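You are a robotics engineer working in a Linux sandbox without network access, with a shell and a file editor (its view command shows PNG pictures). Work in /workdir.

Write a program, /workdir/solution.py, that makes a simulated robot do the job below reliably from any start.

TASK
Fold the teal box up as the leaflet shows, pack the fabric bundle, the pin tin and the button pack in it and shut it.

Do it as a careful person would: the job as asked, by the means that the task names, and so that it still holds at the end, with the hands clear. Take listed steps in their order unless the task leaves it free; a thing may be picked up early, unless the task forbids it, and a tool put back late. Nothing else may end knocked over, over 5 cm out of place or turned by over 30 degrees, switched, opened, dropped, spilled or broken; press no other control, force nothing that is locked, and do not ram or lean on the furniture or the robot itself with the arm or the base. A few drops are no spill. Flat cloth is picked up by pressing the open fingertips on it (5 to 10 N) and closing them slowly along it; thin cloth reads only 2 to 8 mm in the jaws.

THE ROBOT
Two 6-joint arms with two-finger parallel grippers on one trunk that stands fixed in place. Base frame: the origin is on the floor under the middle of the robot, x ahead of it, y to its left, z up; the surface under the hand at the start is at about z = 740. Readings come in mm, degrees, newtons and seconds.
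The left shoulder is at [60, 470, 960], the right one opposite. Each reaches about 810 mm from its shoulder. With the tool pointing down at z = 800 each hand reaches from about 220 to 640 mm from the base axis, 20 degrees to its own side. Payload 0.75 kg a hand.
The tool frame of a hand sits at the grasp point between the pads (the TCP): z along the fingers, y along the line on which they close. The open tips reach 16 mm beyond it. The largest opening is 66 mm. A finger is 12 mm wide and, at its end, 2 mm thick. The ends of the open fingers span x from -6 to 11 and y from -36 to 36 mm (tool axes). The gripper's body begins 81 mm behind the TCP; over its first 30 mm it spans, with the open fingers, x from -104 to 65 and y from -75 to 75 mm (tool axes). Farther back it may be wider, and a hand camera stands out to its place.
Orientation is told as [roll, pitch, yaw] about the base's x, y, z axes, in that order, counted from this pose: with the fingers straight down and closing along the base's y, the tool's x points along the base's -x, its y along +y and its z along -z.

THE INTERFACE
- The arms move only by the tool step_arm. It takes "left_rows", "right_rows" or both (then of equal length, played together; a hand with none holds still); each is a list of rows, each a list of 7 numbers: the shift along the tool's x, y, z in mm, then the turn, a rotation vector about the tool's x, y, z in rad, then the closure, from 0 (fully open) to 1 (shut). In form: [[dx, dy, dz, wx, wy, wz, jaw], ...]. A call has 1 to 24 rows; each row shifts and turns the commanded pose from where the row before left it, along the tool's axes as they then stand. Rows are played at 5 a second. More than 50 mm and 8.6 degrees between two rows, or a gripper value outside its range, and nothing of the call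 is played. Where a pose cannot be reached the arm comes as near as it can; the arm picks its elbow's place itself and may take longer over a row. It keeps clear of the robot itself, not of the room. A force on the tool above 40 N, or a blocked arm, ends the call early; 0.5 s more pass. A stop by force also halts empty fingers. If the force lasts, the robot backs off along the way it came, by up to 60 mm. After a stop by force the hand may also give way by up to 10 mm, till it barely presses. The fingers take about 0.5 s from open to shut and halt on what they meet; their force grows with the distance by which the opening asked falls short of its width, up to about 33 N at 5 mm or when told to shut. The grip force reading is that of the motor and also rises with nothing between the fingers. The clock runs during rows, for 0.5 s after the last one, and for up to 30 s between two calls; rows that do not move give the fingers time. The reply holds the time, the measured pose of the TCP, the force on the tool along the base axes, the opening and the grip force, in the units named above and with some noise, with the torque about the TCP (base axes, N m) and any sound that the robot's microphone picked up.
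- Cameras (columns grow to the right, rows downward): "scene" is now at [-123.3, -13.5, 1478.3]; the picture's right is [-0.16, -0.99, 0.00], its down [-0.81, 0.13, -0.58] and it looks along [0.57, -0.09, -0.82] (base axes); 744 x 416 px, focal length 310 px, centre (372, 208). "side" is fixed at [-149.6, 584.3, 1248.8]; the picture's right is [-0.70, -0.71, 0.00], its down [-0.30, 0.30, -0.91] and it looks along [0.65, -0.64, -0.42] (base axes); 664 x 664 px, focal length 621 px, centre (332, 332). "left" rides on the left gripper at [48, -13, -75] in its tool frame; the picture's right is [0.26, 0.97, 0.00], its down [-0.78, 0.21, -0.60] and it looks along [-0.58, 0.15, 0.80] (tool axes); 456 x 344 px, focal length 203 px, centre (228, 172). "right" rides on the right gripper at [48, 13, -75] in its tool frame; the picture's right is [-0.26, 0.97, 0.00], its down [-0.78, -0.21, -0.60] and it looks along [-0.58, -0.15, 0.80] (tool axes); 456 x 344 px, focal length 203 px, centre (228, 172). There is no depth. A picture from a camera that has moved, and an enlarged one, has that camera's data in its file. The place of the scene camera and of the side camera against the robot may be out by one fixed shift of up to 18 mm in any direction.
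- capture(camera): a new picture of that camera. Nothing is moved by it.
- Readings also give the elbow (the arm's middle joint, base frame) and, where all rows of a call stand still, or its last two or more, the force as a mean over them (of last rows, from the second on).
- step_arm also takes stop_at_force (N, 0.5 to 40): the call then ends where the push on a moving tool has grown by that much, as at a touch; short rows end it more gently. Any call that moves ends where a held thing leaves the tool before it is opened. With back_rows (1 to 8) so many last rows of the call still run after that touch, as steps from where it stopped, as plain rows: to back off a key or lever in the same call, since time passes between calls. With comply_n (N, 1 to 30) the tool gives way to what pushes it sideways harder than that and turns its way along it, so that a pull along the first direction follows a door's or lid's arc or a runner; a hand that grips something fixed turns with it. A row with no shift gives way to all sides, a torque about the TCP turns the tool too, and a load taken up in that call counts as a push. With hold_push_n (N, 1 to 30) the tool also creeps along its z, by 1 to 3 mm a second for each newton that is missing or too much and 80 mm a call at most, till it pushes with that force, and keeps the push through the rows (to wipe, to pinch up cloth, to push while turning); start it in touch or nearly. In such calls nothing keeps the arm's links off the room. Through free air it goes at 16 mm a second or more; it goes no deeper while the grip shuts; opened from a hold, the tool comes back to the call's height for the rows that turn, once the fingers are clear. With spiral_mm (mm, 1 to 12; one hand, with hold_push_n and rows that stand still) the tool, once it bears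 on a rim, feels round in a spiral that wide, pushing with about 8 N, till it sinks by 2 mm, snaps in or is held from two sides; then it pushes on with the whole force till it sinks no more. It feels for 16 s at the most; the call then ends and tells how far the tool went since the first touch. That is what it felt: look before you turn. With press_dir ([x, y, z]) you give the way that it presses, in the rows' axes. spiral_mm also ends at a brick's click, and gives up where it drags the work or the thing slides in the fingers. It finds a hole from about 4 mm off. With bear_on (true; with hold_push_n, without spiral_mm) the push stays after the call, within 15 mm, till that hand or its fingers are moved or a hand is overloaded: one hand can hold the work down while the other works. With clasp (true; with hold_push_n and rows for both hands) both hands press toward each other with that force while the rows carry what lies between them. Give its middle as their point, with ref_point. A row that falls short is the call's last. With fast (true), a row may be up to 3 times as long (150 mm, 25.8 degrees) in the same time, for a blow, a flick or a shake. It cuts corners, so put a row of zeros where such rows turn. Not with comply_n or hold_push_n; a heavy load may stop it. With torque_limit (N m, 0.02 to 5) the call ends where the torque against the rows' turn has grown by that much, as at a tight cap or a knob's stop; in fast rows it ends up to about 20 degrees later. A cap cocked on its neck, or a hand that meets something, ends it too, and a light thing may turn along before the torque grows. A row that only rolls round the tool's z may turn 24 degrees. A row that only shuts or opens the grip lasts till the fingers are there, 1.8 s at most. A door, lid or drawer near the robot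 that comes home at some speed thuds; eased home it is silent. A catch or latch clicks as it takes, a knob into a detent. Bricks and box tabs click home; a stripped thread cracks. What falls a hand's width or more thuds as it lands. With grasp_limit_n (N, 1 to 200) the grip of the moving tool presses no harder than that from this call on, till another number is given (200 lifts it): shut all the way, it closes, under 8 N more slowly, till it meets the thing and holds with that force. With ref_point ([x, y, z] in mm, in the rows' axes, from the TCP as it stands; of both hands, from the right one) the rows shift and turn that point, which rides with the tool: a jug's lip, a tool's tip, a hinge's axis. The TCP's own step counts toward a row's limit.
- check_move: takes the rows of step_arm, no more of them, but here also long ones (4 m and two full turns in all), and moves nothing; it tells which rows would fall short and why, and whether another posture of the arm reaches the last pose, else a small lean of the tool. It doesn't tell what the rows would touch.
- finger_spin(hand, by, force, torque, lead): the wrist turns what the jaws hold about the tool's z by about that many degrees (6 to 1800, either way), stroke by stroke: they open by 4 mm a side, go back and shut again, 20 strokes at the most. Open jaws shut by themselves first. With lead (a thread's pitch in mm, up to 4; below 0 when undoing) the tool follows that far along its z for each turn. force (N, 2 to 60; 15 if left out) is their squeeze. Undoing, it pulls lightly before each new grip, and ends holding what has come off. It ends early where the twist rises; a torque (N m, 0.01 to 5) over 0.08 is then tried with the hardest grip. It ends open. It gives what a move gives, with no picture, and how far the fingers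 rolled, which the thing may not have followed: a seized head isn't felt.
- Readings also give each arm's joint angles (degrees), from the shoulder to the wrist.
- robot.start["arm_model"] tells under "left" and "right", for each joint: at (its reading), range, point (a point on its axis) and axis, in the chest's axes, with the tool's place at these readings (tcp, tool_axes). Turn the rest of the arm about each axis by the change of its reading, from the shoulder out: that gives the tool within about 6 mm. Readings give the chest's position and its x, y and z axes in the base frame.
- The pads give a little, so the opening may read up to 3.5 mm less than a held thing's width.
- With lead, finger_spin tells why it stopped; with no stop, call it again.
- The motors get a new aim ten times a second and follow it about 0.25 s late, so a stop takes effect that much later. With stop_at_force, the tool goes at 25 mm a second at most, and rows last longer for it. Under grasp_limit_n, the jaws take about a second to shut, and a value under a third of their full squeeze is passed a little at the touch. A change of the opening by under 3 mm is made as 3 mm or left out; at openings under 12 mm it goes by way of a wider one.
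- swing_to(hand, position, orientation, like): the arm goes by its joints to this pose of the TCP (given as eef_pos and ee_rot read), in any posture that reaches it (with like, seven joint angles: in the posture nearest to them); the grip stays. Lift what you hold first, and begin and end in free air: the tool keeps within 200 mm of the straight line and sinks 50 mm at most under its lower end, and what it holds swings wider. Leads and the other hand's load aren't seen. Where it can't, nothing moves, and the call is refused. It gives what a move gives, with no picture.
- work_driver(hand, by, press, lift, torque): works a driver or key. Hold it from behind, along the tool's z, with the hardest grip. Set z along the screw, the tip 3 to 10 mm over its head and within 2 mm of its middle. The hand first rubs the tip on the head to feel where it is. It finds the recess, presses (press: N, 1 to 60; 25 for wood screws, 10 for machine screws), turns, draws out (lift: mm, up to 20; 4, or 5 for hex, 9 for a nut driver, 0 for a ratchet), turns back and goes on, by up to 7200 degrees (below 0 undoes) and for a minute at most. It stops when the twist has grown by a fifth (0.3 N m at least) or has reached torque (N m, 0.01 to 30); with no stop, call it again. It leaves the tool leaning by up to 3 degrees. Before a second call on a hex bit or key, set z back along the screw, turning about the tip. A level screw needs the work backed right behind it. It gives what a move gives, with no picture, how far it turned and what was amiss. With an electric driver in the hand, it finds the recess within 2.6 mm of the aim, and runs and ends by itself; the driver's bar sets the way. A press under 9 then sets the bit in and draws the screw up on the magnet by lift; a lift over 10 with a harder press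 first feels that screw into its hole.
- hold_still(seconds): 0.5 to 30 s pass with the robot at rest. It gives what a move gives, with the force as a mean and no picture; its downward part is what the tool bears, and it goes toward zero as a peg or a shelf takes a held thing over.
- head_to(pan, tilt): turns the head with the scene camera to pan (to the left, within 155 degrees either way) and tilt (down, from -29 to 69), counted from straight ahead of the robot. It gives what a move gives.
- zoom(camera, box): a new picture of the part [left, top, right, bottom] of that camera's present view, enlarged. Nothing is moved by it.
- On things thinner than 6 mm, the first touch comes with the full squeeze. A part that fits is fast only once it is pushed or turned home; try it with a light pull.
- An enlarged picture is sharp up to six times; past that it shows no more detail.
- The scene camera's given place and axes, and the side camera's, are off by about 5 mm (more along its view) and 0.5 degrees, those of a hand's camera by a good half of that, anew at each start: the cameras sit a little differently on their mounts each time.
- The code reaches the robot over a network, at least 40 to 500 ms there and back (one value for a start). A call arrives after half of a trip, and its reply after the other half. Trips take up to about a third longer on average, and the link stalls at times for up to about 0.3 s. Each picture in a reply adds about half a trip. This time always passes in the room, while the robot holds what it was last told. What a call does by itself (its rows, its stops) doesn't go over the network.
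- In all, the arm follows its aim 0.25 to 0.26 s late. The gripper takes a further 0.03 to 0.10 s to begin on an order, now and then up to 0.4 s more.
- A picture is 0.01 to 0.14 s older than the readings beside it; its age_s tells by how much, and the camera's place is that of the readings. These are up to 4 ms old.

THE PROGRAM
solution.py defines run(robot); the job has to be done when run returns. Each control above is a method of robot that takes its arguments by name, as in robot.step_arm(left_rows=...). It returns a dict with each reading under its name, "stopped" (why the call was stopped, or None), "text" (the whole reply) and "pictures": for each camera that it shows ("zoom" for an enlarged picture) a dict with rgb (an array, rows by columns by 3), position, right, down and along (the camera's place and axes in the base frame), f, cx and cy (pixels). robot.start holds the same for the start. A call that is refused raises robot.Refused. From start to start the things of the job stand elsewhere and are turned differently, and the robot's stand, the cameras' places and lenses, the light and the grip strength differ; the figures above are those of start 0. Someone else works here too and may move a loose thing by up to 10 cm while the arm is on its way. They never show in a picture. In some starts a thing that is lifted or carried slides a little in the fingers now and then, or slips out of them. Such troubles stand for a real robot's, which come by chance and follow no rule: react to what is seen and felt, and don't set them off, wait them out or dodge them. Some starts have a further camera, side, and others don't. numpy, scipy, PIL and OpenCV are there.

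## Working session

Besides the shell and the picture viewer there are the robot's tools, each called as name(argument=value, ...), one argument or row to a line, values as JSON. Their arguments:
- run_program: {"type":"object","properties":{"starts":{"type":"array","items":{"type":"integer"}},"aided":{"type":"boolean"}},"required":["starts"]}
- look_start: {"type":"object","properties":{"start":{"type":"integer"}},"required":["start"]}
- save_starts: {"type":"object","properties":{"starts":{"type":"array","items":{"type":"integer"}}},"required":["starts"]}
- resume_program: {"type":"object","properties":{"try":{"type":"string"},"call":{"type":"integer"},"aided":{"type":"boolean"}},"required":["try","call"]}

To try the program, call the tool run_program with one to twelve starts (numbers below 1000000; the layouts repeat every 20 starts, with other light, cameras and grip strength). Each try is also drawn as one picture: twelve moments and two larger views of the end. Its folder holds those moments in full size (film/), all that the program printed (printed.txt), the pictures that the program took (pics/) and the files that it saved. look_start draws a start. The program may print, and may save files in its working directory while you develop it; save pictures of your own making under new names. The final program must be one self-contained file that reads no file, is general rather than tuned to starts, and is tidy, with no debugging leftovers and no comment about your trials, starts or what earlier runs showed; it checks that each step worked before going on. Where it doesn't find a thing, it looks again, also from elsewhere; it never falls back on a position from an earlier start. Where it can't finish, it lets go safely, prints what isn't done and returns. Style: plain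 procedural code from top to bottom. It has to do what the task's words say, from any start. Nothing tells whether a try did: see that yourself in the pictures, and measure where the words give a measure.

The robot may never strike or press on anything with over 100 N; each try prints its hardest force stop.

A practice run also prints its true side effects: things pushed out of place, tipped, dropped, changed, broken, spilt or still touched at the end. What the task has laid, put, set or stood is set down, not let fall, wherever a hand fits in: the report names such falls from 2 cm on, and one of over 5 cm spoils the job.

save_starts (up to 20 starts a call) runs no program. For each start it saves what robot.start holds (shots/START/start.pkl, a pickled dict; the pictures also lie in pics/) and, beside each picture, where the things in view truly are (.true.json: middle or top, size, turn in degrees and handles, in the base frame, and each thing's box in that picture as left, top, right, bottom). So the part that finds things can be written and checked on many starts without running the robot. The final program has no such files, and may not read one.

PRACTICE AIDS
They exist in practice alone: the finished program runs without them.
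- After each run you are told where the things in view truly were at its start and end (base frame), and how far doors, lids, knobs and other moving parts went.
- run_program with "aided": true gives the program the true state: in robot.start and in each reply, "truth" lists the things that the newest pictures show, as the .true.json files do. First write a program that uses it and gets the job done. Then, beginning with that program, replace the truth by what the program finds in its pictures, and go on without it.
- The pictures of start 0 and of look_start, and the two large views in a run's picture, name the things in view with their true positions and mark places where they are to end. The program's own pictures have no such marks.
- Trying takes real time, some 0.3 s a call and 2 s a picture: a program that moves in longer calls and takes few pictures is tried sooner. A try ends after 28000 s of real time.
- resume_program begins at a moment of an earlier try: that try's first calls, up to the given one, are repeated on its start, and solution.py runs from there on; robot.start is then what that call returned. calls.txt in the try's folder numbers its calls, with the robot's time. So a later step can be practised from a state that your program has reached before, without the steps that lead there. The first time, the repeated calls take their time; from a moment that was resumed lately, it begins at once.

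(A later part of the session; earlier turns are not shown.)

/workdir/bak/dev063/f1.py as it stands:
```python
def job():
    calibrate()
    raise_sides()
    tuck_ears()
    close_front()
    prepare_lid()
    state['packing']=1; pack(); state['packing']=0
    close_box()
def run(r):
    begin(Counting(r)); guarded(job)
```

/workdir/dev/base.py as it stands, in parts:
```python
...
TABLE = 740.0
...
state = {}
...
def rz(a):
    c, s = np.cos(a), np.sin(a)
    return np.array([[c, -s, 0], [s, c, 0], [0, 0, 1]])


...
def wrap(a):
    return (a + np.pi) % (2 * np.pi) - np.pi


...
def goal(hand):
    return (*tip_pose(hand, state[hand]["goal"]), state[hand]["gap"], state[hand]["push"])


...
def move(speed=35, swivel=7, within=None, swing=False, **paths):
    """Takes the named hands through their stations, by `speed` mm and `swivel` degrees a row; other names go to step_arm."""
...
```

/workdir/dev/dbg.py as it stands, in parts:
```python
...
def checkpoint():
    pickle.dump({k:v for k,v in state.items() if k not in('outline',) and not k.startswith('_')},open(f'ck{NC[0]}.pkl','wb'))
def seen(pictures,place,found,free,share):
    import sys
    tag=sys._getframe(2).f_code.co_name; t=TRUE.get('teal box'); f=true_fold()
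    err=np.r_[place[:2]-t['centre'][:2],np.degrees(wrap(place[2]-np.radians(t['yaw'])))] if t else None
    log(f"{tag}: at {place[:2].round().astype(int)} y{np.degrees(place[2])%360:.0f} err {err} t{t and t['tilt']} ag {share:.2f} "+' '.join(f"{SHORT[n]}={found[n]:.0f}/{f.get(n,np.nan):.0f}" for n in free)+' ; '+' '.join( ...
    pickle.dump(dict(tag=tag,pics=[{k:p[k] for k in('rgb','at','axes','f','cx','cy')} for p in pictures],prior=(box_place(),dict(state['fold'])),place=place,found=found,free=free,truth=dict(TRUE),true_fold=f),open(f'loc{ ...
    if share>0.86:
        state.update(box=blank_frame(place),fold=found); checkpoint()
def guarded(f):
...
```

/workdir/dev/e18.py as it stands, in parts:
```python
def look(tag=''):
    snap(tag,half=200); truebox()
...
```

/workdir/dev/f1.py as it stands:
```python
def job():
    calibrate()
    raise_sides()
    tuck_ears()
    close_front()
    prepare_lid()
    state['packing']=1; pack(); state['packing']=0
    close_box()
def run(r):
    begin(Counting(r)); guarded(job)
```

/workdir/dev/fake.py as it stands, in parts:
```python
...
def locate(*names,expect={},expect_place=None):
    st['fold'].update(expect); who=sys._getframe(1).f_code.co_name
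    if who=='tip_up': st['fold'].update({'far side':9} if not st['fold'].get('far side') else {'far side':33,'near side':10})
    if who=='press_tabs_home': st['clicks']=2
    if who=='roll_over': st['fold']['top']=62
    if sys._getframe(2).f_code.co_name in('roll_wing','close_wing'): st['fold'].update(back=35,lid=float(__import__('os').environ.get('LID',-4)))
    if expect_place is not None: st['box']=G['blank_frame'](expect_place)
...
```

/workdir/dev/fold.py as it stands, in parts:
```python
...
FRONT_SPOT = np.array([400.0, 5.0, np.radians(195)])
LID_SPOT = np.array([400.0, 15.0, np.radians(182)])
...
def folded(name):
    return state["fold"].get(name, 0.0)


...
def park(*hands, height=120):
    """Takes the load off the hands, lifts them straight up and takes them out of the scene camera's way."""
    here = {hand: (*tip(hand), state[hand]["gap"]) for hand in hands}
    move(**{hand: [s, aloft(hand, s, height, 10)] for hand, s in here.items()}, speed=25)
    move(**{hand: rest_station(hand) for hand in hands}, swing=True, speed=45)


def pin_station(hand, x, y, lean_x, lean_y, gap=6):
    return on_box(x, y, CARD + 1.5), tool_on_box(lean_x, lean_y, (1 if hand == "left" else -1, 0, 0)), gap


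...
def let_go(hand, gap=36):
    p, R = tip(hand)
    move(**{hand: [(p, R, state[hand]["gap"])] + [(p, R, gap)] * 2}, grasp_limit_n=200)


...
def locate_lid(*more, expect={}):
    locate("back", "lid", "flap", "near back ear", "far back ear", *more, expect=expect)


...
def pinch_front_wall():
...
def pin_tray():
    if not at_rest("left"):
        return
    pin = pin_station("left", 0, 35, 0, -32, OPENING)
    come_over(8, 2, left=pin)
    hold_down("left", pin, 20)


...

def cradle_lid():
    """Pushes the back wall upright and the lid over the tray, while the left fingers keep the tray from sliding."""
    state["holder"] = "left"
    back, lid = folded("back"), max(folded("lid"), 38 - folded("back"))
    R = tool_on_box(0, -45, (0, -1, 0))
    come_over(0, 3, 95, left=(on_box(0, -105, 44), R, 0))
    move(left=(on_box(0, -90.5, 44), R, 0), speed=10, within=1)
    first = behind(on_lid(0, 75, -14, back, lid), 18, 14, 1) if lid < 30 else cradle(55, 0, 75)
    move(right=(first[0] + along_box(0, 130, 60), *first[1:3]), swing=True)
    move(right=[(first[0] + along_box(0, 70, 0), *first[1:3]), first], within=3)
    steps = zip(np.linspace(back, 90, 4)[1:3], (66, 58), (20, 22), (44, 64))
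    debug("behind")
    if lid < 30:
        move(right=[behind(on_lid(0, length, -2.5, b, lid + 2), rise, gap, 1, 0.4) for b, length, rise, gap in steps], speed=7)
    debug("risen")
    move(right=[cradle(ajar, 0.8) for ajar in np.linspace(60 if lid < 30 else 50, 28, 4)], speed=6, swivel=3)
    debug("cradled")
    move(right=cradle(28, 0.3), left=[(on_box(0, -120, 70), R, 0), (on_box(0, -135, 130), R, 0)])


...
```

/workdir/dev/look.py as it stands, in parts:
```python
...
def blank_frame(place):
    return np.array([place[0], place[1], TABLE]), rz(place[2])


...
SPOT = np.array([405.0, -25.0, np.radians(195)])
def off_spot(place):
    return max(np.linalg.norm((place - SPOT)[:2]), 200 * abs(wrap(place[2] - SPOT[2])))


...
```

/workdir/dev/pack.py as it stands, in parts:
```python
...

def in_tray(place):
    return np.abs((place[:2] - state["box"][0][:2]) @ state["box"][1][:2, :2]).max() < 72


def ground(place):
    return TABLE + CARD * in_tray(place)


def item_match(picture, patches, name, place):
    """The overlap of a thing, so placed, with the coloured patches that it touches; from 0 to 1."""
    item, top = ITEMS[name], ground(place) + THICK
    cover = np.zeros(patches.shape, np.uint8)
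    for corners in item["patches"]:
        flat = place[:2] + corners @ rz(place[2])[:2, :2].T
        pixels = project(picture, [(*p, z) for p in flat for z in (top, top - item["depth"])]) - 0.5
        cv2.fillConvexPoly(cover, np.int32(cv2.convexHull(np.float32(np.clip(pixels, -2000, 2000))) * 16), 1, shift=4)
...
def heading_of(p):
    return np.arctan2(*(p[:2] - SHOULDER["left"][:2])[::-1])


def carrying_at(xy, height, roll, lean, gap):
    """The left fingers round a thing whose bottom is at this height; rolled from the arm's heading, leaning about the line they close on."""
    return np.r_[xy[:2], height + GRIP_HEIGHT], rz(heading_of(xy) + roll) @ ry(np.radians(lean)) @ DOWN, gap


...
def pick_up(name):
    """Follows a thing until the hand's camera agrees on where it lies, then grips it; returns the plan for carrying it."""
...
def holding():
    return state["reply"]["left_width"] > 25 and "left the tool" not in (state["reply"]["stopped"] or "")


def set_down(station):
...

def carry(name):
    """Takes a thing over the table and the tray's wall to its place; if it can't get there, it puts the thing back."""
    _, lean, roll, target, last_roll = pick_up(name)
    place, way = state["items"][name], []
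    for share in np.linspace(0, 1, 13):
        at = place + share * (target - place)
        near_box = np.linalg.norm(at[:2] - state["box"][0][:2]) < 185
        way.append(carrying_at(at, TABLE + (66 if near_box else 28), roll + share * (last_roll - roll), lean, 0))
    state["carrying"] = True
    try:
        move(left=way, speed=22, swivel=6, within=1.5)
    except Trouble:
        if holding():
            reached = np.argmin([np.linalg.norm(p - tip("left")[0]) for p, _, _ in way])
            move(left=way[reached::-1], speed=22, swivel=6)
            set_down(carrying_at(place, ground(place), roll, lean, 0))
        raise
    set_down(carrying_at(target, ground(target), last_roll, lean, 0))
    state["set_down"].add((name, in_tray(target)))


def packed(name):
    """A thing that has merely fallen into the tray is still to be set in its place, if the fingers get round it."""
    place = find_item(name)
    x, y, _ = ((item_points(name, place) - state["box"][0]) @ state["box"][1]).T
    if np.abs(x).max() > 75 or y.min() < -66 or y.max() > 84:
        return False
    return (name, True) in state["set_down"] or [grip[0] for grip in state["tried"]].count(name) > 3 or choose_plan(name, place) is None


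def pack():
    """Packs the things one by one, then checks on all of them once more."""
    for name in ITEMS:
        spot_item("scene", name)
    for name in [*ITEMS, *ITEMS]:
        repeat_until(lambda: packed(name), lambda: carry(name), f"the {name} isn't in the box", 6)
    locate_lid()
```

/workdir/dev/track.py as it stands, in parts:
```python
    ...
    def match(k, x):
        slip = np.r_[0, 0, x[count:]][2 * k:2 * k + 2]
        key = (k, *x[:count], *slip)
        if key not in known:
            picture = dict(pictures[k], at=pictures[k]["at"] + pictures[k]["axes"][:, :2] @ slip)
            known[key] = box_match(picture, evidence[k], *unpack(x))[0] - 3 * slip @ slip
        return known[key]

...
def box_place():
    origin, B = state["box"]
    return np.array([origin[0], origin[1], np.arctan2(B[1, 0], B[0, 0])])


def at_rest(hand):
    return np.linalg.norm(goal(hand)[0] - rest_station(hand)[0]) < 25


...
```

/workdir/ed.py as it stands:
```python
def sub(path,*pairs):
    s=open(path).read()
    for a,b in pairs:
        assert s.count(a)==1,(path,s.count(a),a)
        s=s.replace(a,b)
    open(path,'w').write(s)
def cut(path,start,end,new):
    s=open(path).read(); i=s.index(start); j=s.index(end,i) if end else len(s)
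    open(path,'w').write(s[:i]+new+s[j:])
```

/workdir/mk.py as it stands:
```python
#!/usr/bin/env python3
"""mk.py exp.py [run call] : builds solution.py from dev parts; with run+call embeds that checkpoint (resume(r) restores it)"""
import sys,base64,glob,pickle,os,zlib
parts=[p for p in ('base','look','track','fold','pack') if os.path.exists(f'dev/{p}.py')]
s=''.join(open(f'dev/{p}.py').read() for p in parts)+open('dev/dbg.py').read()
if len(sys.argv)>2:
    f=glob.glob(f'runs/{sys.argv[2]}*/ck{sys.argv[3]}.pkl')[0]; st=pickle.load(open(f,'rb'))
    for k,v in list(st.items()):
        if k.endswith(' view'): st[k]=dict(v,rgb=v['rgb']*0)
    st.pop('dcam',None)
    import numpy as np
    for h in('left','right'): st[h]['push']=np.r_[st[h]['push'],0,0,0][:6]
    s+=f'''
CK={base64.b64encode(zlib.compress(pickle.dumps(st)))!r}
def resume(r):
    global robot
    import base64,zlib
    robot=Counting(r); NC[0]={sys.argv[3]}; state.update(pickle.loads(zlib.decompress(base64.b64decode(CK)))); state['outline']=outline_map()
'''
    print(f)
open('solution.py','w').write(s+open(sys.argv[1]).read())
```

```bash
cd /workdir && cat > /tmp/jump.py <<'E'
import re,glob,numpy as np
for f in sorted(glob.glob('runs/0[3-6]*_start*/log.txt')):
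    last=None;out=[]
    for l in open(f):
        m=re.match(r'\[(\d+)\] (\w+): at \[ *(-?\d+) +(-?\d+)\] y(\d+)',l)
        if m:
            p=np.array([int(m[3]),int(m[4]),int(m[5])])
            if last is not None and m[2] not in('hold_tray','keep_at_spot') and np.linalg.norm((p-last)[:2])>24: out.append(f'{m[1]}:{m[2]}{(p-last).tolist()}')
            last=p
    if out: print(f.split('/')[1],*out)
E
python3 /tmp/jump.py | cut -c1-200; grep -h "locate_lid" runs/060_start2[235]/log.txt | cut -c1-150 | head -50
```

```text
053_start2 283:lift_lid[-12, 37, -15]
054_start13 406:lift_lid[-1, 70, -13]
054_start4 297:lift_lid[-9, 52, -14]
054_start7 306:lift_lid[-8, 55, -17]
056_start11 293:locate_lid[-5, 52, -14]
056_start2 277:locate_lid[-8, 47, -16] 576:press_lid[5, -30, 1]
056_start4 328:locate_lid[-11, 46, -17]
056_start7 252:repeat_until[13, -48, -2] 352:locate_lid[-12, 69, -14]
056_start9 244:repeat_until[15, -52, -2] 337:locate_lid[-10, 61, -14]
057_start0 278:locate_lid[-14, 46, -13]
057_start1 290:locate_lid[-14, 41, -13]
057_start11 293:locate_lid[-4, 50, -12]
057_start18 299:locate_lid[-16, 58, -13]
057_start4 308:locate_lid[-10, 43, -16]
057_start6 274:locate_lid[-4, 50, -14]
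059_start22 250:repeat_until[22, -65, -4] 294:repeat_until[13, -58, -4] 342:repeat_until[13, -51, -3] 387:repeat_until[12, -33, 0]
059_start23 287:locate_lid[-10, 57, -13]
059_start25 291:locate_lid[-14, 45, -12] 583:shut_lid[-6, 90, 1] 616:shut_lid[-10, 67, 1] 648:shut_lid[-11, 76, 1]
059_start30 277:locate_lid[-11, 53, -11]
059_start33 292:locate_lid[-1, 62, -11]
059_start37 300:locate_lid[-11, 42, -15]
[300] locate_lid: at [400  18] y183 err [ 2.6 -0.5 -0.4] t0 ag 0.96 BW=7/nan L=16/14 LF=1/1 RBE=83/nan LBE=83/nan ; 
[320] locate_lid: at [398  20] y182 err [ 2. -1. -0.] t0 ag 0.95 BW=37/37 L=16/15 LF=-5/nan RBE=85/84 LBE=86/84 ; 
[335] locate_lid: at [398  20] y182 err [ 2.4 -2.5 -0.4] t0 ag 0.93 BW=41/37 L=7/10 LF=-2/nan RBE=86/84 LBE=86/84 RW=64/nan ; 
[354] locate_lid: at [399  24] y183 err [1.9 0.5 0.2] t0 ag 0.94 BW=37/37 L=13/15 LF=8/nan RBE=84/84 LBE=83/84 RW=96/nan ; 
[370] locate_lid: at [399  20] y183 err [ 2.  -3.  -0.4] t0 ag 0.93 BW=34/33 L=16/14 LF=-5/nan RBE=87/83 LBE=88/83 LW=67/nan ; 
[390] locate_lid: at [399  24] y183 err [2.  1.  0.2] t0 ag 0.94 BW=36/37 L=13/15 LF=9/nan RBE=83/84 LBE=83/84 LW=91/nan ; 
[404] locate_lid: at [399  23] y183 err [ 2.   0.  -0.2] t0 ag 0.93 BW=30/32 L=17/14 LF=67/nan RBE=83/83 LBE=83/83 ; 
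[409] locate_lid: at [398  24] y183 err [ 2.2 -0.5 -0. ] t0 ag 0.94 BW=28/nan L=19/14 LF=66/68 RBE=84/nan LBE=84/nan ; 
[425] locate_lid: at [398  24] y183 err [ 2.2 -0.5 -0. ] t0 ag 0.94 BW=29/nan L=19/14 LF=66/68 RBE=84/nan LBE=83/nan ; 
[461] locate_lid: at [398  24] y183 err [ 2.2 -0.5 -0. ] t0 ag 0.93 BW=29/nan L=19/14 LF=66/68 RBE=84/nan LBE=83/nan ; 
[495] locate_lid: at [398  24] y183 err [ 2.2 -0.5 -0. ] t0 ag 0.93 BW=29/nan L=19/14 LF=66/68 RBE=84/nan LBE=83/nan ; 
[538] locate_lid: at [398  24] y183 err [ 2.2 -0.5 -0. ] t0 ag 0.93 BW=29/nan L=19/14 LF=66/68 RBE=84/nan LBE=83/nan ; 
[302] locate_lid: at [400  16] y182 err [ 2.   0.  -0.2] t0 ag 0.96 BW=13/nan L=7/6 LF=4/1 RBE=85/nan LBE=83/nan ; WT=87 IW=92
[324] locate_lid: at [400  16] y181 err [ 2. -1. -1.] t0 ag 0.94 BW=39/38 L=7/7 LF=-4/nan RBE=87/85 LBE=87/85 ; IW=92 WT=87
[337] locate_lid: at [400  18] y181 err [ 2.4 -0.5 -1.2] t0 ag 0.92 BW=41/38 L=4/4 LF=-3/nan RBE=85/85 LBE=86/85 RW=62/nan ; IW=92 WT=87
[351] locate_lid: at [401  20] y183 err [ 2.4 -0.5 -0.4] t0 ag 0.93 BW=39/39 L=6/7 LF=0/nan RBE=85/85 LBE=85/85 RW=93/nan ; IW=92 WT=87
[366] locate_lid: at [401  18] y182 err [ 2.  -1.5 -0.8] t0 ag 0.93 BW=40/39 L=5/5 LF=-4/nan RBE=87/85 LBE=87/85 LW=67/nan ; IW=92 WT=87
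[383] locate_lid: at [402  20] y182 err [3.  0.  0.2] t0 ag 0.93 BW=40/39 L=6/6 LF=-0/nan RBE=86/85 LBE=85/85 LW=94/nan ; IW=92 WT=87
[397] locate_lid: at [402  20] y182 err [ 2.5 -0.5  0.4] t0 ag 0.92 BW=39/37 L=4/6 LF=70/nan RBE=86/85 LBE=85/85 ; IW=92 WT=87
[402] locate_lid: at [402  21] y182 err [ 2.  -1.   0.4] t0 ag 0.93 BW=39/nan L=4/6 LF=70/67 RBE=86/nan LBE=86/nan ; WT=87 IW=92
[417] locate_lid: at [402  21] y182 err [ 2.5 -1.   0.4] t0 ag 0.92 BW=39/nan L=4/6 LF=69/67 RBE=86/nan LBE=86/nan ; WT=87 IW=92
[455] locate_lid: at [402  22] y182 err [ 2.1 -0.5  0.4] t0 ag 0.93 BW=39/nan L=4/nan LF=69/67 RBE=85/nan LBE=85/nan ; WT=87 IW=92
[488] locate_lid: at [402  22] y182 err [ 2.2 -0.5  0.4] t0 ag 0.92 BW=37/nan L=5/nan LF=68/67 RBE=85/nan LBE=85/nan ; WT=87 IW=92
[528] locate_lid: at [402  22] y182 err [ 2.2 -0.5  0.4] t0 ag 0.91 BW=37/nan L=5/6 LF=69/67 RBE=85/nan LBE=85/nan ; WT=87 IW=92
[297] locate_lid: at [399  16] y182 err [ 2.  0. -0.] t0 ag 0.97 BW=15/nan L=0/-1 LF=2/1 RBE=83/nan LBE=85/nan ; 
[327] locate_lid: at [400  17] y182 err [2.5 0.  0.4] t0 ag 0.96 BW=19/nan L=0/-1 LF=1/1 RBE=84/nan LBE=84/nan ; 
[350] locate_lid: at [400  18] y182 err [ 1.5 -1.5 -0.8] t0 ag 0.95 BW=41/38 L=-3/-0 LF=-0/nan RBE=85/84 LBE=86/85 ; 
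[362] locate_lid: at [400  20] y182 err [ 1.5 -1.5 -0.8] t0 ag 0.93 BW=42/39 L=-5/-3 LF=-5/nan RBE=86/85 LBE=87/85 RW=65/nan ; 
[376] locate_lid: at [400  22] y184 err [ 2.  -1.   0.6] t0 ag 0.94 BW=41/39 L=-3/-0 LF=6/nan RBE=85/85 LBE=85/85 RW=95/nan ; 
[392] locate_lid: at [400  23] y184 err [ 1.6 -1.  -0.2] t0 ag 0.94 BW=40/39 L=-3/-2 LF=2/nan RBE=84/85 LBE=85/85 LW=62/nan ; 
[411] locate_lid: at [399  24] y183 err [1.9 1.  0.4] t0 ag 0.95 BW=34/40 L=6/-0 LF=0/nan RBE=84/85 LBE=83/85 LW=90/nan ; 
[425] locate_lid: at [399  24] y183 err [ 1.9 -0.5  0.4] t0 ag 0.92 BW=34/38 L=4/-0 LF=67/nan RBE=85/84 LBE=84/85 ; 
[430] locate_lid: at [399  24] y183 err [ 1.9 -0.5 -0. ] t0 ag 0.93 BW=37/nan L=1/-0 LF=68/69 RBE=85/nan LBE=85/nan ; 
[444] locate_lid: at [399  24] y183 err [ 1.9 -0.5 -0. ] t0 ag 0.93 BW=36/nan L=2/nan LF=68/69 RBE=85/nan LBE=85/nan ; 
[480] locate_lid: at [399  24] y183 err [ 1.9  0.5 -0. ] t0 ag 0.93 BW=37/nan L=1/-0 LF=67/69 RBE=84/nan LBE=84/nan ; 
[519] locate_lid: at [399  24] y183 err [ 1.8  0.5 -0. ] t0 ag 0.93 BW=37/nan L=1/nan LF=67/69 RBE=83/nan LBE=84/nan ; 
[560] locate_lid: at [399  24] y183 err [ 1.8  0.5 -0. ] t0 ag 0.93 BW=37/nan L=1/-0 LF=67/69 RBE=84/nan LBE=84/nan ; 
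```

```bash
cd /workdir && cat ed.py; sed -n 275,306p dev/look.py; grep -n "off_spot\|state\[\"box\"\] =\|box=" dev/base.py dev/look.py dev/track.py dev/fold.py dev/pack.py; cat dev/fake.py
```

```text
def sub(path,*pairs):
    s=open(path).read()
    for a,b in pairs:
        assert s.count(a)==1,(path,s.count(a),a)
        s=s.replace(a,b)
    open(path,'w').write(s)
def cut(path,start,end,new):
    s=open(path).read(); i=s.index(start); j=s.index(end,i) if end else len(s)
    open(path,'w').write(s[:i]+new+s[j:])
def calibrate():
    """Finds the blank and, with it as the target, the true geometry of both arms and the cameras."""
    state["outline"] = outline_map()
    state["calibration"] = np.zeros(36)
    set_calibration(state["calibration"])
    move(**{hand: rest_station(hand) for hand in HANDS}, within=5, swing=True)
    note(robot.head_to(pan=0, tilt=54))
    place, picture, seen = bring_to_spot(25)
    places, views = [place], [("scene", picture, None, 0, seen)]
    for hand in HANDS:
        for _ in range(3):
            found = []
            for station in survey_stations(hand, places[-1]):
                move(**{hand: station}, speed=45, within=50, swing=True)
                picture = take(hand)
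                seen = camera_over_blank(picture, places[-1])
                if seen:
                    found.append((hand, picture, state[hand]["q"], len(places) - 1, seen))
                    if len(found) in (1, 3):
                        places = fit_calibration(views + found, places)
            move(**{hand: rest_station(hand)}, speed=45, swing=True)
            place, picture, seen = look_for_blank()
            if np.linalg.norm((place - places[-1])[:2]) < 4 and abs(wrap(place[2] - places[-1][2])) < 0.02 and len(found) >= 5:
                views += found
                break
            places.append(place)
            views.append(("scene", picture, None, len(places) - 1, seen))
        else:
            raise Trouble(f"the {hand} arm can't be calibrated")
        places = fit_calibration(views, places)
    state["box"] = blank_frame(bring_to_spot(10)[0])
    locate()
dev/look.py:58:        picture = robot.zoom(camera=name, box=[int(x) for x in np.r_[middle - half, middle + half]])["pictures"]["zoom"]
dev/look.py:233:def off_spot(place):
dev/look.py:269:        if off_spot(place) < within:
dev/look.py:305:    state["box"] = blank_frame(bring_to_spot(10)[0])
dev/track.py:212:            state.update(box=blank_frame(found_place), fold=found)
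dev/fold.py:254:    state["box"] = blank_frame(FRONT_SPOT)
dev/fold.py:397:    state["box"] = blank_frame(LID_SPOT)
dev/fold.py:623:        if off_spot(box_place()) < within:
"""python3 dev/fake.py [-v] [dx dy dyaw]: dry run of the steps with perfect tracking; prints reach/singularity/clearance per move"""
import numpy as np, sys, traceback, pickle, glob
from scipy.spatial import cKDTree
G={'__name__':'x'}; exec(open('/workdir/solution.py').read(),G); st=G['state']
def grid(*r): return np.stack(np.meshgrid(*[np.linspace(a,b,max(2,int(abs(b-a)/8)+1)) for a,b in r]),-1).reshape(-1,3)
BODY=np.vstack([grid((-32,28),(-75,75),(-97,-125)),grid((-110,-62),(-22,22),(-105,-150)),grid((-62,-30),(-12,12),(-110,-130)),grid((-30,30),(-32,32),(-125,-235)),grid((40,62),(-22,22),(-85,-110))])
def cloud(h,q,gap):
    p,R=G['tip_pose'](h,q); pts=[BODY]
    for s in np.arange(0,98,6):
        w=min(5+.37*s,29); a=gap/2+.07*s; b=gap/2+min(2+.45*s,29)
        for sg in(1,-1): pts.append(grid((-w,w),(sg*a,sg*b),(-s,-s)))
    P=p+np.vstack(pts)@R.T
    e,w,_,_=G['chain'](h,q); F=e+np.linspace(0,1,12)[:,None]*(w-e)
    return np.vstack([P]+[F+d*30 for d in np.r_[np.eye(3),-np.eye(3)]])
def boxcloud():
    import cv2; out=[]
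    for n,(_,_,_,c) in G['PANELS'].items():
        c=np.array(c,np.float32); g=grid((c[:,0].min(),c[:,0].max()),(c[:,1].min(),c[:,1].max()),(1.5,1.5))
        g=g[[cv2.pointPolygonTest(c,(float(x),float(y)),True)>-1 for x,y,_ in g]]
        out.append(G['on_panel'](n,st['fold'],g)@st['box'][1].T+st['box'][0])
    return cKDTree(np.vstack(out))
n=[0,0]; SW=[False]
lj=G['lay_out_by_joints']
def lj2(*a): SW[0]=True; return lj(*a)
G['lay_out_by_joints']=lj2
def play(tracks,**o):
    L=len(next(iter(tracks.values()))); m={h:[999,0,9999,0,999,999] for h in tracks}; dm=999; bc=boxcloud() if SW[0] else None; SW[0]=False
    for k in range(L):
        for h,t in tracks.items():
            q,gap,push=t[k]; dq=np.degrees(np.abs(q-st[h]['goal']).max()); st[h].update(goal=q,q=q,gap=gap,push=push)
            p,R=G['tip_pose'](h,q); a=m[h]; a[0]=min(a[0],abs(np.degrees(q[4]))); a[1]=max(a[1],G['wrist_reach'](h,p,R)); a[3]=max(a[3],dq)
        if k%3==0 or k==L-1 or bc:
            C={h:cloud(h,st[h]['q'],st[h]['gap']) for h in G['HANDS']}
            dm=min(dm,cKDTree(C['left']).query(C['right'][::2])[0].min())
            for h in tracks:
                c=C[h]; m[h][2]=min(m[h][2],np.maximum(c[:,0]-180,c[:,2]-830).min()); m[h][4]=min(m[h][4],c[:len(BODY),2].min()-740)
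                if bc: m[h][5]=min(m[h][5],bc.query(c)[0].min())
    n[0]+=1+(L-1)//24; n[1]+=L*.2+.8
    f=[x for x in traceback.extract_stack() if x.filename=='<string>' and x.name not in('move','settle','<lambda>')]
    bad=dm<25 or any(a[0]<14 or a[1]>585 or a[2]<15 or a[3]>17 or a[4]<24 or a[5]<18 for a in m.values())
    if bad or '-v' in sys.argv: print('!' if bad else ' ',*[f'{x.name}:{x.lineno}' for x in f[-2:]],f'n{L} apart{dm:.0f}',*[f"| {h[0]} q4>{a[0]:.0f} reach{a[1]:.0f} plat{a[2]:.0f} dq{a[3]:.0f} body{a[4]:.0f} box{a[5]:.0f} q={np.degrees(st[h]['q']).round().astype(int)}" for h,a in m.items()])
class Rb:
    start={}; Refused=Exception
    def __getattr__(s,k): return lambda **kw: st['reply']
def locate(*names,expect={},expect_place=None):
    st['fold'].update(expect); who=sys._getframe(1).f_code.co_name
    if who=='tip_up': st['fold'].update({'far side':9} if not st['fold'].get('far side') else {'far side':33,'near side':10})
    if who=='press_tabs_home': st['clicks']=2
    if who=='roll_over': st['fold']['top']=62
    if sys._getframe(2).f_code.co_name in('roll_wing','close_wing'): st['fold'].update(back=35,lid=float(__import__('os').environ.get('LID',-4)))
    if expect_place is not None: st['box']=G['blank_frame'](expect_place)
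a=[float(x) for x in sys.argv[1:] if x!='-v']+[0,0,0]
def calibrate():
    st.update(pickle.load(open(glob.glob('/workdir/runs/020_start7/ck77.pkl')[0],'rb')))
    for h in G['HANDS']: st[h]['push']=np.zeros(6); st[h].update(offset=np.zeros(6),shift=np.zeros(3)); st[h]['goal']=st[h]['q']=G['posture'](h,*G['rest_station'](h)[:2])
    st.update(clicks=0,carrying=False,fold={},loose=G['CREASES'],holder=None,force_stops=0); st['reply']=dict(st['reply'],left_width=9,right_width=3,heard='click'); st['box']=G['blank_frame'](G['SPOT']+[a[0],a[1],np.radians(a[2])])
G.update(pack=lambda:None,play=play,FAKE=True,locate=locate,calibrate=calibrate,robot=Rb())
for k in('debug','checkpoint','learn_friction','note','take','log','print'): G[k]=lambda *a,**k:None
if 'fake_hook' in G: G['fake_hook']()
G['job'](); print('calls, seconds',n)
```

```bash
cd /workdir && python3 - <<'E'
from ed import *
sub('dev/look.py',('''def off_spot(place):
    return max(np.linalg.norm((place - SPOT)[:2]), 200 * abs(wrap(place[2] - SPOT[2])))''','''def off_spot(place, spot=SPOT):
    return max(np.linalg.norm((place - spot)[:2]), 200 * abs(wrap(place[2] - spot[2])))'''))
sub('dev/track.py',('''def at_rest(hand):''','''def in_tray(place):
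    return np.abs((place[:2] - state["box"][0][:2]) @ state["box"][1][:2, :2]).max() < 72


def note_box(place):
    """Notes where the box now stands; what lies in it has gone along."""
    before = box_place()
    turned = wrap(place[2] - before[2])
    for name, item in state["items"].items():
        if in_tray(item):
            state["items"][name] = np.r_[place[:2] + rz(turned)[:2, :2] @ (item - before)[:2], item[2] + turned]
    state["box"] = blank_frame(place)


def at_rest(hand):'''),
('''            state.update(box=blank_frame(found_place), fold=found)
''','''            note_box(found_place)
            state["fold"] = found
'''))
sub('dev/dbg.py',("state.update(box=blank_frame(place),fold=found); checkpoint()","note_box(place); state['fold']=found; checkpoint()"))
sub('dev/fold.py',('''    state["box"] = blank_frame(FRONT_SPOT)''','''    note_box(FRONT_SPOT)'''),
('''    state["box"] = blank_frame(LID_SPOT)

''','''    note_box(LID_SPOT)


def keep_tray_at_spot():
    """Slides the open tray back by its front wall, if it has strayed."""
    if off_spot(box_place(), LID_SPOT) > 30 and folded("back") + folded("lid") < 100:
        pinch_front_wall()
        let_go("left")
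        park("left")
        locate_lid()

'''),
('''        return
    pin = pin_station("left", 0, 35''','''        return
    keep_tray_at_spot()
    pin = pin_station("left", 0, 35'''),
('''    back, lid = folded("back"), max(folded("lid"), 38 - folded("back"))
''','''    back = max(folded("back"), 32)
    lid = max(folded("back") + folded("lid"), 40) - back
'''),
('''    cradle_lid()
    flap =''','''    keep_tray_at_spot()
    cradle_lid()
    flap ='''))
sub('dev/pack.py',('''def in_tray(place):
    return np.abs((place[:2] - state["box"][0][:2]) @ state["box"][1][:2, :2]).max() < 72


''',''))
cut('dev/pack.py','def carry(name):','def packed(name):','''def carry_to(place, roll, lean):
    """Takes the held thing to over a place: low over the table, and higher than the walls near the box."""
    p, R = goal("left")[:2]
    way = []
    for at in np.linspace(np.r_[p[:2], wrap(np.arctan2(-R[0, 1], R[1, 1]) - heading_of(p))], np.r_[place[:2], roll], 13):
        near_box = np.linalg.norm(at[:2] - state["box"][0][:2]) < 185
        way.append(carrying_at(at, TABLE + (66 if near_box else 28), at[2], lean, 0))
    move(left=way, speed=22, swivel=6, within=1.5)


def carry(name):
    """Takes a thing to its place, and follows the box if that is moved meanwhile; if it can't get there, it puts the thing back."""
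    keep_tray_at_spot()
    _, lean, roll, target, last_roll = pick_up(name)
    place = state["items"][name]
    state["carrying"] = True
    try:
        carry_to(target, last_roll, lean)
        state["items"][name] = target
        locate()
        moved = state["items"][name]
        if off_spot(moved, target) > 6:
            target, last_roll = moved, last_roll + moved[2] - target[2] + heading_of(target) - heading_of(moved)
            carry_to(target, last_roll, lean)
    except Trouble:
        if holding():
            carry_to(place, roll, lean)
            set_down(carrying_at(place, ground(place), roll, lean, 0))
        raise
    set_down(carrying_at(target, ground(target), last_roll, lean, 0))
    state["set_down"].add((name, in_tray(target)))


''')
E
grep -n "^SPOT" dev/look.py; python3 mk.py dev/f1.py && LID=-6 python3 dev/fake.py
```

```text
230:SPOT = np.array([405.0, -25.0, np.radians(195)])
! repeat_until:1010 tip_up:1051 n16 apart72 | r q4>42 reach502 plat14 dq2 body93 box999 q=[ 64  36  96 -10  42 146] | l q4>50 reach568 plat161 dq0 body42 box999 q=[ -40   61   53  -29   50 -128]
! tip_up:1052 park:962 n11 apart90 | l q4>50 reach574 plat161 dq3 body42 box999 q=[ -40   51   50  -25   62 -135] | r q4>42 reach463 plat14 dq3 body93 box999 q=[ 64  25  92  -8  58 143]Traceback (most recent call last):
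  File "/workdir/dev/fake.py", line 60, in <module>
    G['job'](); print('calls, seconds',n)
    ~~~~~~~~^^
  File "<string>", line 1906, in job
  File "<string>", line 1254, in close_front
  File "<string>", line 1010, in repeat_until
  File "<string>", line 1160, in raise_front
  File "<string>", line 1150, in hold_tray
  File "<string>", line 868, in note_box
KeyError: 'items'
```

```bash
cd /workdir && sed -i "s/st.update(clicks=0,carrying=False/st.update(items={},clicks=0,carrying=False/" dev/fake.py && LID=-6 python3 dev/fake.py | cut -c1-150; cat dev/tp.py
```

```text
! repeat_until:1010 tip_up:1051 n16 apart72 | r q4>42 reach502 plat14 dq2 body93 box999 q=[ 64  36  96 -10  42 146] | l q4>50 reach568 plat161 dq0 bod
! tip_up:1052 park:962 n11 apart90 | l q4>50 reach574 plat161 dq3 body42 box999 q=[ -40   51   50  -25   62 -135] | r q4>42 reach463 plat14 dq3 body93
! repeat_until:1010 close_wing:1414 n7 apart205 | r q4>74 reach461 plat197 dq2 body23 box999 q=[ 7 46 92 75 74 16]
! shut_lid:1493 cradle_lid:1475 n7 apart284 | r q4>69 reach375 plat163 dq4 body20 box999 q=[ 13  42 114  93  69 -65]
! shut_lid:1493 cradle_lid:1479 n11 apart214 | r q4>60 reach390 plat158 dq1 body24 box999 q=[ 24  39 110  97  60 -57]
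! shut_lid:1505 park:963 n14 apart167 | l q4>59 reach482 plat148 dq8 body208 box81 q=[-13  -5 112   0  73  67] | r q4>45 reach417 plat148 dq5 body153 
calls, seconds [203, 549.9999999999995]
import sys,pickle,time,json,glob,numpy as np,cv2
G={'__name__':'x'}; exec(''.join(open(f'/workdir/dev/{p}.py').read() for p in('base','look','track','fold','pack')),G)
np.set_printoptions(precision=0,suppress=True,linewidth=200); st=G['state']
st['box']=G['blank_frame'](G['LID_SPOT']+[0,10,0]); st['tried']=[]; st['left']=dict(offset=np.zeros(6),shift=np.zeros(3))
for s in range(20):
    T={}
    for f in glob.glob(f'shots/{s}/pics/*.true.json'): T.update({t['name']:t for t in json.load(open(f))['things']})
    st['items']={n:np.r_[T[n]['centre'][:2],np.radians(T[n]['yaw'])] for n in G['ITEMS'] if n in T}; o=[]; t0=time.time()
    for n in list(st['items']):
        o.append('|')
        for k in range(3):
            pl=G['choose_plan'](n,st['items'][n])
            if not pl: o.append('NONE'); break
            a,l,r,t,r2=pl; c=[G['best_grip'](n,p,a,l,g)[0] for p,g in((st['items'][n],12),(t,6))]
            o.append(f"a{a} l{l} r{np.degrees(r):.0f}>{np.degrees(r2):.0f} c{c[0]:.0f},{c[1]:.0f}"+('' if G['in_tray'](t) else f' via {t[:2]};')); st['items'][n]=t
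            if G['in_tray'](t): break
    print(s,*o,f'{time.time()-t0:.1f}s')
```

```bash
cd /workdir && sed -i 's/lid = max(folded("back") + folded("lid"), 40) - back/lid = max(folded("back") + folded("lid"), 44) - back/' dev/fold.py && python3 mk.py dev/f1.py && LID=-6 python3 dev/fake.py | cut -c1-150 | tail -4
```

```text
! tip_up:1052 park:962 n11 apart90 | l q4>50 reach574 plat161 dq3 body42 box999 q=[ -40   51   50  -25   62 -135] | r q4>42 reach463 plat14 dq3 body93
! repeat_until:1010 close_wing:1414 n7 apart205 | r q4>74 reach461 plat197 dq2 body23 box999 q=[ 7 46 92 75 74 16]
! shut_lid:1505 park:963 n14 apart167 | l q4>59 reach482 plat148 dq8 body208 box81 q=[-13  -5 112   0  73  67] | r q4>45 reach417 plat148 dq5 body153 
calls, seconds [203, 549.9999999999995]
```

run_program(
  starts=[40,44,60,61,62,63,64,65,66,68],
  aided=true,
)

```text
start 40: the program ran to its end; ended at 1073 s after 565 calls; force stops 0; side effects: none; picture: runs/065_start40/film.png
truly, at the start (base frame, mm): teal box middle [434.0, -246.0, 741.0], turned 174.0 degrees; fabric bundle middle [385.0, 252.0, 749.0], turned -92.0 degrees; teal box inside top [433.0, -248.0, 743.0], turned 174.0 degrees; pin tin middle [672.0, 271.0, 749.0], turned 77.0 degrees; button pack middle [640.0, 170.0, 749.0], turned 54.0 degrees; teal box right front ear middle [339.0, -123.0, 741.0], turned to -0.0 degrees (shut 90.0, open 0.0); teal box front wall middle [445.0, -134.0, 741.0], turned to -0.0 degrees (shut 90.0, open 0.0); teal box wall top middle [448.0, -105.0, 741.0], turned to -0.0 degrees (shut 90.0, open 0.0); teal box right side middle [327.0, -235.0, 741.0], turned to -0.0 degrees (shut 90.0, open 0.0); teal box inner wall middle [451.0, -77.0,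 741.0], turned to -0.0 degrees (shut 90.0, open 0.0); teal box left front ear middle [551.0, -145.0, 741.0], turned to -0.0 degrees (shut 90.0, open 0.0); teal box right back ear middle [316.0, -346.0, 741.0], turned to 0.0 degrees (shut 90.0, open 0.0); teal box left side middle [540.0, -257.0, 741.0], turned to -0.0 degrees (shut 90.0, open 0.0); teal box back wall middle [422.0, -358.0, 741.0], turned to -0.0 degrees (shut 90.0, open 0.0); teal box left back ear middle [529.0, -368.0, 741.0], turned to 0.0 degrees (shut 90.0, open 0.0); teal box right lid wing middle [315.0, -458.0, 741.0], turned to 0.0 degrees (shut 90.0, open 0.0)
truly, at the end (base frame, mm): teal box middle [394.0, 40.0, 741.0], turned -173.0 degrees; fabric bundle middle [398.0, 8.0, 752.0], turned 7.0 degrees; teal box inside top [394.0, 39.0, 743.0], turned -173.0 degrees; pin tin middle [428.0, 66.0, 752.0], turned 7.0 degrees; button pack middle [362.0, 65.0, 752.0], turned 5.0 degrees; teal box wall top middle [384.0, 123.0, 793.0], turned to 79.6 degrees (shut 90.0, open 0.0); teal box front wall middle [384.0, 127.0, 767.0], turned to 89.5 degrees (shut 90.0, open 0.0); teal box left front ear middle [436.0, 129.0, 767.0], turned to 89.6 degrees (shut 90.0, open 0.0); teal box lid flap middle [385.0, 115.0, 776.0], turned to 88.4 degrees (shut 90.0, open 0.0); teal box inner wall middle [385.0, 120.0, 769.0], turned to 99.5 degrees (shut 90.0, open 0.0); teal box right front ear middle [332.0, 117.0, 767.0], turned to 89.6 degrees (shut 90.0, open 0.0); folded yellow t-shirt middle [468.0, -753.0, 771.0], turned -89.0 degrees; folded yellow t-shirt middle [466.0, -750.0, 750.0], turned -91.0 degrees; teal box lid middle [395.0, 33.0, 795.0], turned to 91.1 degrees (shut 90.0, open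 0.0); leaflet middle [735.0, -331.0, 873.0], turned -87.0 degrees; teal box left lid wing middle [471.0, 46.0, 775.0], turned to 90.0 degrees (shut 90.0, open 0.0)
truly, parts that move: teal box right front ear turns from 90 (shut) to 0 (open) degrees: -0 at the start, -20.3 to 145.2 on the way, 89.6 at the end; teal box front wall turns from 90 (shut) to 0 (open) degrees: -0 at the start, -0 to 90.7 on the way, 89.5 at the end; teal box wall top turns from 90 (shut) to 0 (open) degrees: -0 at the start, -0.1 to 94.3 on the way, 79.6 at the end; teal box right side turns from 90 (shut) to 0 (open) degrees: -0 at the start, -0 to 143.4 on the way, 89.5 at the end; teal box inner wall turns from 90 (shut) to 0 (open) degrees: -0 at the start, -0 to 105.9 on the way, 99.5 at the end; teal box left front ear turns from 90 (shut) to 0 (open) degrees: -0 at the start, -4.4 to 142.2 on the way, 89.6 at the end; teal box right back ear turns from 90 (shut) to 0 (open) degrees: 0 at the start, -20.2 to 141.4 on the way, 89.7 at the end; teal box left side turns from 90 (shut) to 0 (open) degrees: -0 at the start, -0 to 136.7 on the way, 89.5 at the end
end 565 box [394, 40, 741] y-173 t0 RFE=90 LFE=90 FW=90 WT=80 IW=100 L=91 LF=88 LW=90

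start 44: the program ran to its end; ended at 1475 s after 787 calls; force stops 0; side effects: none; picture: runs/065_start44/film.png
truly, at the start (base frame, mm): teal box middle [463.0, -91.0, 741.0], turned -167.0 degrees; fabric bundle middle [265.0, 226.0, 749.0], turned -151.0 degrees; teal box inside top [463.0, -93.0, 743.0], turned -167.0 degrees; pin tin middle [370.0, 362.0, 749.0], turned -96.0 degrees; button pack middle [470.0, 261.0, 749.0], turned -87.0 degrees; teal box right side middle [359.0, -116.0, 741.0], turned to -0.0 degrees (shut 90.0, open 0.0); teal box right front ear middle [333.0, -6.0, 741.0], turned to -0.0 degrees (shut 90.0, open 0.0); teal box front wall middle [437.0, 18.0, 741.0], turned to -0.0 degrees (shut 90.0, open 0.0); teal box wall top middle [430.0, 46.0, 741.0], turned to -0.0 degrees (shut 90.0, open 0.0); teal box right back ear middle [384.0, -225.0, 741.0], turned to 0.0 degrees (shut 90.0, open 0.0); teal box inner wall middle [424.0, 74.0, 741.0], turned to -0.0 degrees (shut 90.0, open 0.0); teal box back wall middle [489.0, -201.0, 741.0], turned to -0.0 degrees (shut 90.0, open 0.0); teal box left side middle [567.0, -67.0, 741.0], turned to -0.0 degrees (shut 90.0, open 0.0); teal box left front ear middle [541.0, 43.0, 741.0], turned to -0.0 degrees (shut 90.0, open 0.0); teal box right lid wing middle [420.0, -330.0, 741.0], turned to 0.0 degrees (shut 90.0, open 0.0); teal box left back ear middle [593.0, -175.0, 741.0], turned to 0.0 degrees (shut 90.0, open 0.0)
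truly, at the end (base frame, mm): teal box middle [395.0, 26.0, 741.0], turned -178.0 degrees; fabric bundle middle [394.0, -3.0, 752.0], turned 3.0 degrees; teal box inside top [395.0, 25.0, 743.0], turned -178.0 degrees; pin tin middle [417.0, 56.0, 752.0], turned -161.0 degrees; button pack middle [472.0, 266.0, 749.0], turned -87.0 degrees; teal box lid flap middle [404.0, -210.0, 905.0], turned to 67.3 degrees (shut 90.0, open 0.0); folded yellow t-shirt middle [368.0, -653.0, 771.0], turned -89.0 degrees; folded yellow t-shirt middle [366.0, -650.0, 750.0], turned -91.0 degrees; teal box wall top middle [391.0, 110.0, 793.0], turned to 86.5 degrees (shut 90.0, open 0.0); teal box lid middle [402.0, -159.0, 829.0], turned to 6.9 degrees (shut 90.0, open 0.0); teal box right lid wing middle [324.0, -151.0, 845.0], turned to 87.4 degrees (shut 90.0, open 0.0); teal box front wall middle [391.0, 113.0, 767.0], turned to 89.4 degrees (shut 90.0, open 0.0); teal box right front ear middle [339.0, 108.0, 767.0], turned to 89.6 degrees (shut 90.0, open 0.0); teal box inner wall middle [391.0, 106.0, 768.0], turned to 92.7 degrees (shut 90.0, open 0.0); teal box left front ear middle [444.0, 112.0, 768.0], turned to 89.6 degrees (shut 90.0, open 0.0); teal box left lid wing middle [478.0, -145.0, 845.0], turned to 92.0 degrees (shut 90.0, open 0.0)
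truly, parts that move: teal box right side turns from 90 (shut) to 0 (open) degrees: -0 at the start, -0 to 141 on the way, 89.1 at the end; teal box right front ear turns from 90 (shut) to 0 (open) degrees: -0 at the start, -13.4 to 142.3 on the way, 89.6 at the end; teal box front wall turns from 90 (shut) to 0 (open) degrees: -0 at the start, -0 to 90.6 on the way, 89.4 at the end; teal box wall top turns from 90 (shut) to 0 (open) degrees: -0 at the start, -0.2 to 96.4 on the way, 86.5 at the end; teal box right back ear turns from 90 (shut) to 0 (open) degrees: 0 at the start, -13.4 to 143.9 on the way, 84.7 at the end; teal box inner wall turns from 90 (shut) to 0 (open) degrees: -0 at the start, -0 to 107.6 on the way, 92.7 at the end; teal box back wall turns from 90 (shut) to 0 (open) degrees: -0 at the start, -2.1 to 89.4 on the way, 37 at the end; teal box left side turns from 90 (shut) to 0 (open) degrees: -0 at the start, -0 to 135.5 on the way, 89 at the end
A step failed and is taken up again: the box doesn't look as it should
A step failed and is taken up again: the box doesn't look as it should
A step failed and is taken up again: the box doesn't look as it should
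A step failed and is taken up again: the box doesn't look as it should
A step failed and is taken up again: the box doesn't look as it should
A step failed and is taken up again: the box doesn't look as it should
FAILED 786 Trouble("the button pack isn't in the box") ['job:1908', 'pack:1842']
end 787 box [395, 26, 741] y-178 t0 RFE=90 LFE=90 FW=89 WT=86 IW=93 L=7 LF=67 RW=87 LW=92

start 60: the program ran to its end; ended at 1135 s after 574 calls; force stops 1, the hardest at 40 N; side effects: none; picture: runs/065_start60/film.png
truly, at the start (base frame, mm): teal box middle [434.0, -246.0, 741.0], turned 174.0 degrees; fabric bundle middle [385.0, 252.0, 749.0], turned -92.0 degrees; teal box inside top [433.0, -248.0, 743.0], turned 174.0 degrees; pin tin middle [672.0, 271.0, 749.0], turned 77.0 degrees; button pack middle [640.0, 170.0, 749.0], turned 54.0 degrees; teal box right front ear middle [339.0, -123.0, 741.0], turned to -0.0 degrees (shut 90.0, open 0.0); teal box right side middle [327.0, -235.0, 741.0], turned to -0.0 degrees (shut 90.0, open 0.0); teal box front wall middle [445.0, -134.0, 741.0], turned to -0.0 degrees (shut 90.0, open 0.0); teal box wall top middle [448.0, -105.0, 741.0], turned to -0.0 degrees (shut 90.0, open 0.0); teal box inner wall middle [451.0, -77.0, 741.0], turned to -0.0 degrees (shut 90.0, open 0.0); teal box right back ear middle [316.0, -346.0, 741.0], turned to 0.0 degrees (shut 90.0, open 0.0); teal box left front ear middle [551.0, -145.0, 741.0], turned to -0.0 degrees (shut 90.0, open 0.0); teal box back wall middle [422.0, -358.0, 741.0], turned to -0.0 degrees (shut 90.0, open 0.0); teal box left side middle [540.0, -257.0, 741.0], turned to -0.0 degrees (shut 90.0, open 0.0); teal box left back ear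 middle [529.0, -368.0, 741.0], turned to 0.0 degrees (shut 90.0, open 0.0); teal box right lid wing middle [315.0, -458.0, 741.0], turned to 0.0 degrees (shut 90.0, open 0.0)
truly, at the end (base frame, mm): teal box middle [395.0, 33.0, 741.0], turned -175.0 degrees; fabric bundle middle [396.0, 2.0, 752.0], turned 6.0 degrees; teal box inside top [396.0, 32.0, 743.0], turned -175.0 degrees; pin tin middle [431.0, 63.0, 752.0], turned 21.0 degrees; button pack middle [364.0, 60.0, 752.0], turned 5.0 degrees; teal box wall top middle [387.0, 116.0, 793.0], turned to 86.5 degrees (shut 90.0, open 0.0); teal box front wall middle [387.0, 120.0, 767.0], turned to 89.4 degrees (shut 90.0, open 0.0); teal box left front ear middle [440.0, 121.0, 767.0], turned to 89.6 degrees (shut 90.0, open 0.0); teal box inner wall middle [388.0, 113.0, 768.0], turned to 92.7 degrees (shut 90.0, open 0.0); teal box right front ear middle [335.0, 111.0, 767.0], turned to 89.6 degrees (shut 90.0, open 0.0); teal box lid flap middle [388.0, 109.0, 766.0], turned to 88.1 degrees (shut 90.0, open 0.0); folded yellow t-shirt middle [468.0, -753.0, 771.0], turned -89.0 degrees; folded yellow t-shirt middle [466.0, -750.0, 750.0], turned -91.0 degrees; leaflet middle [735.0, -331.0, 873.0], turned -87.0 degrees; teal box lid middle [396.0, 28.0, 790.0], turned to 92.1 degrees (shut 90.0, open 0.0); teal box left lid wing middle [470.0, 38.0, 770.0], turned to 96.0 degrees (shut 90.0, open 0.0)
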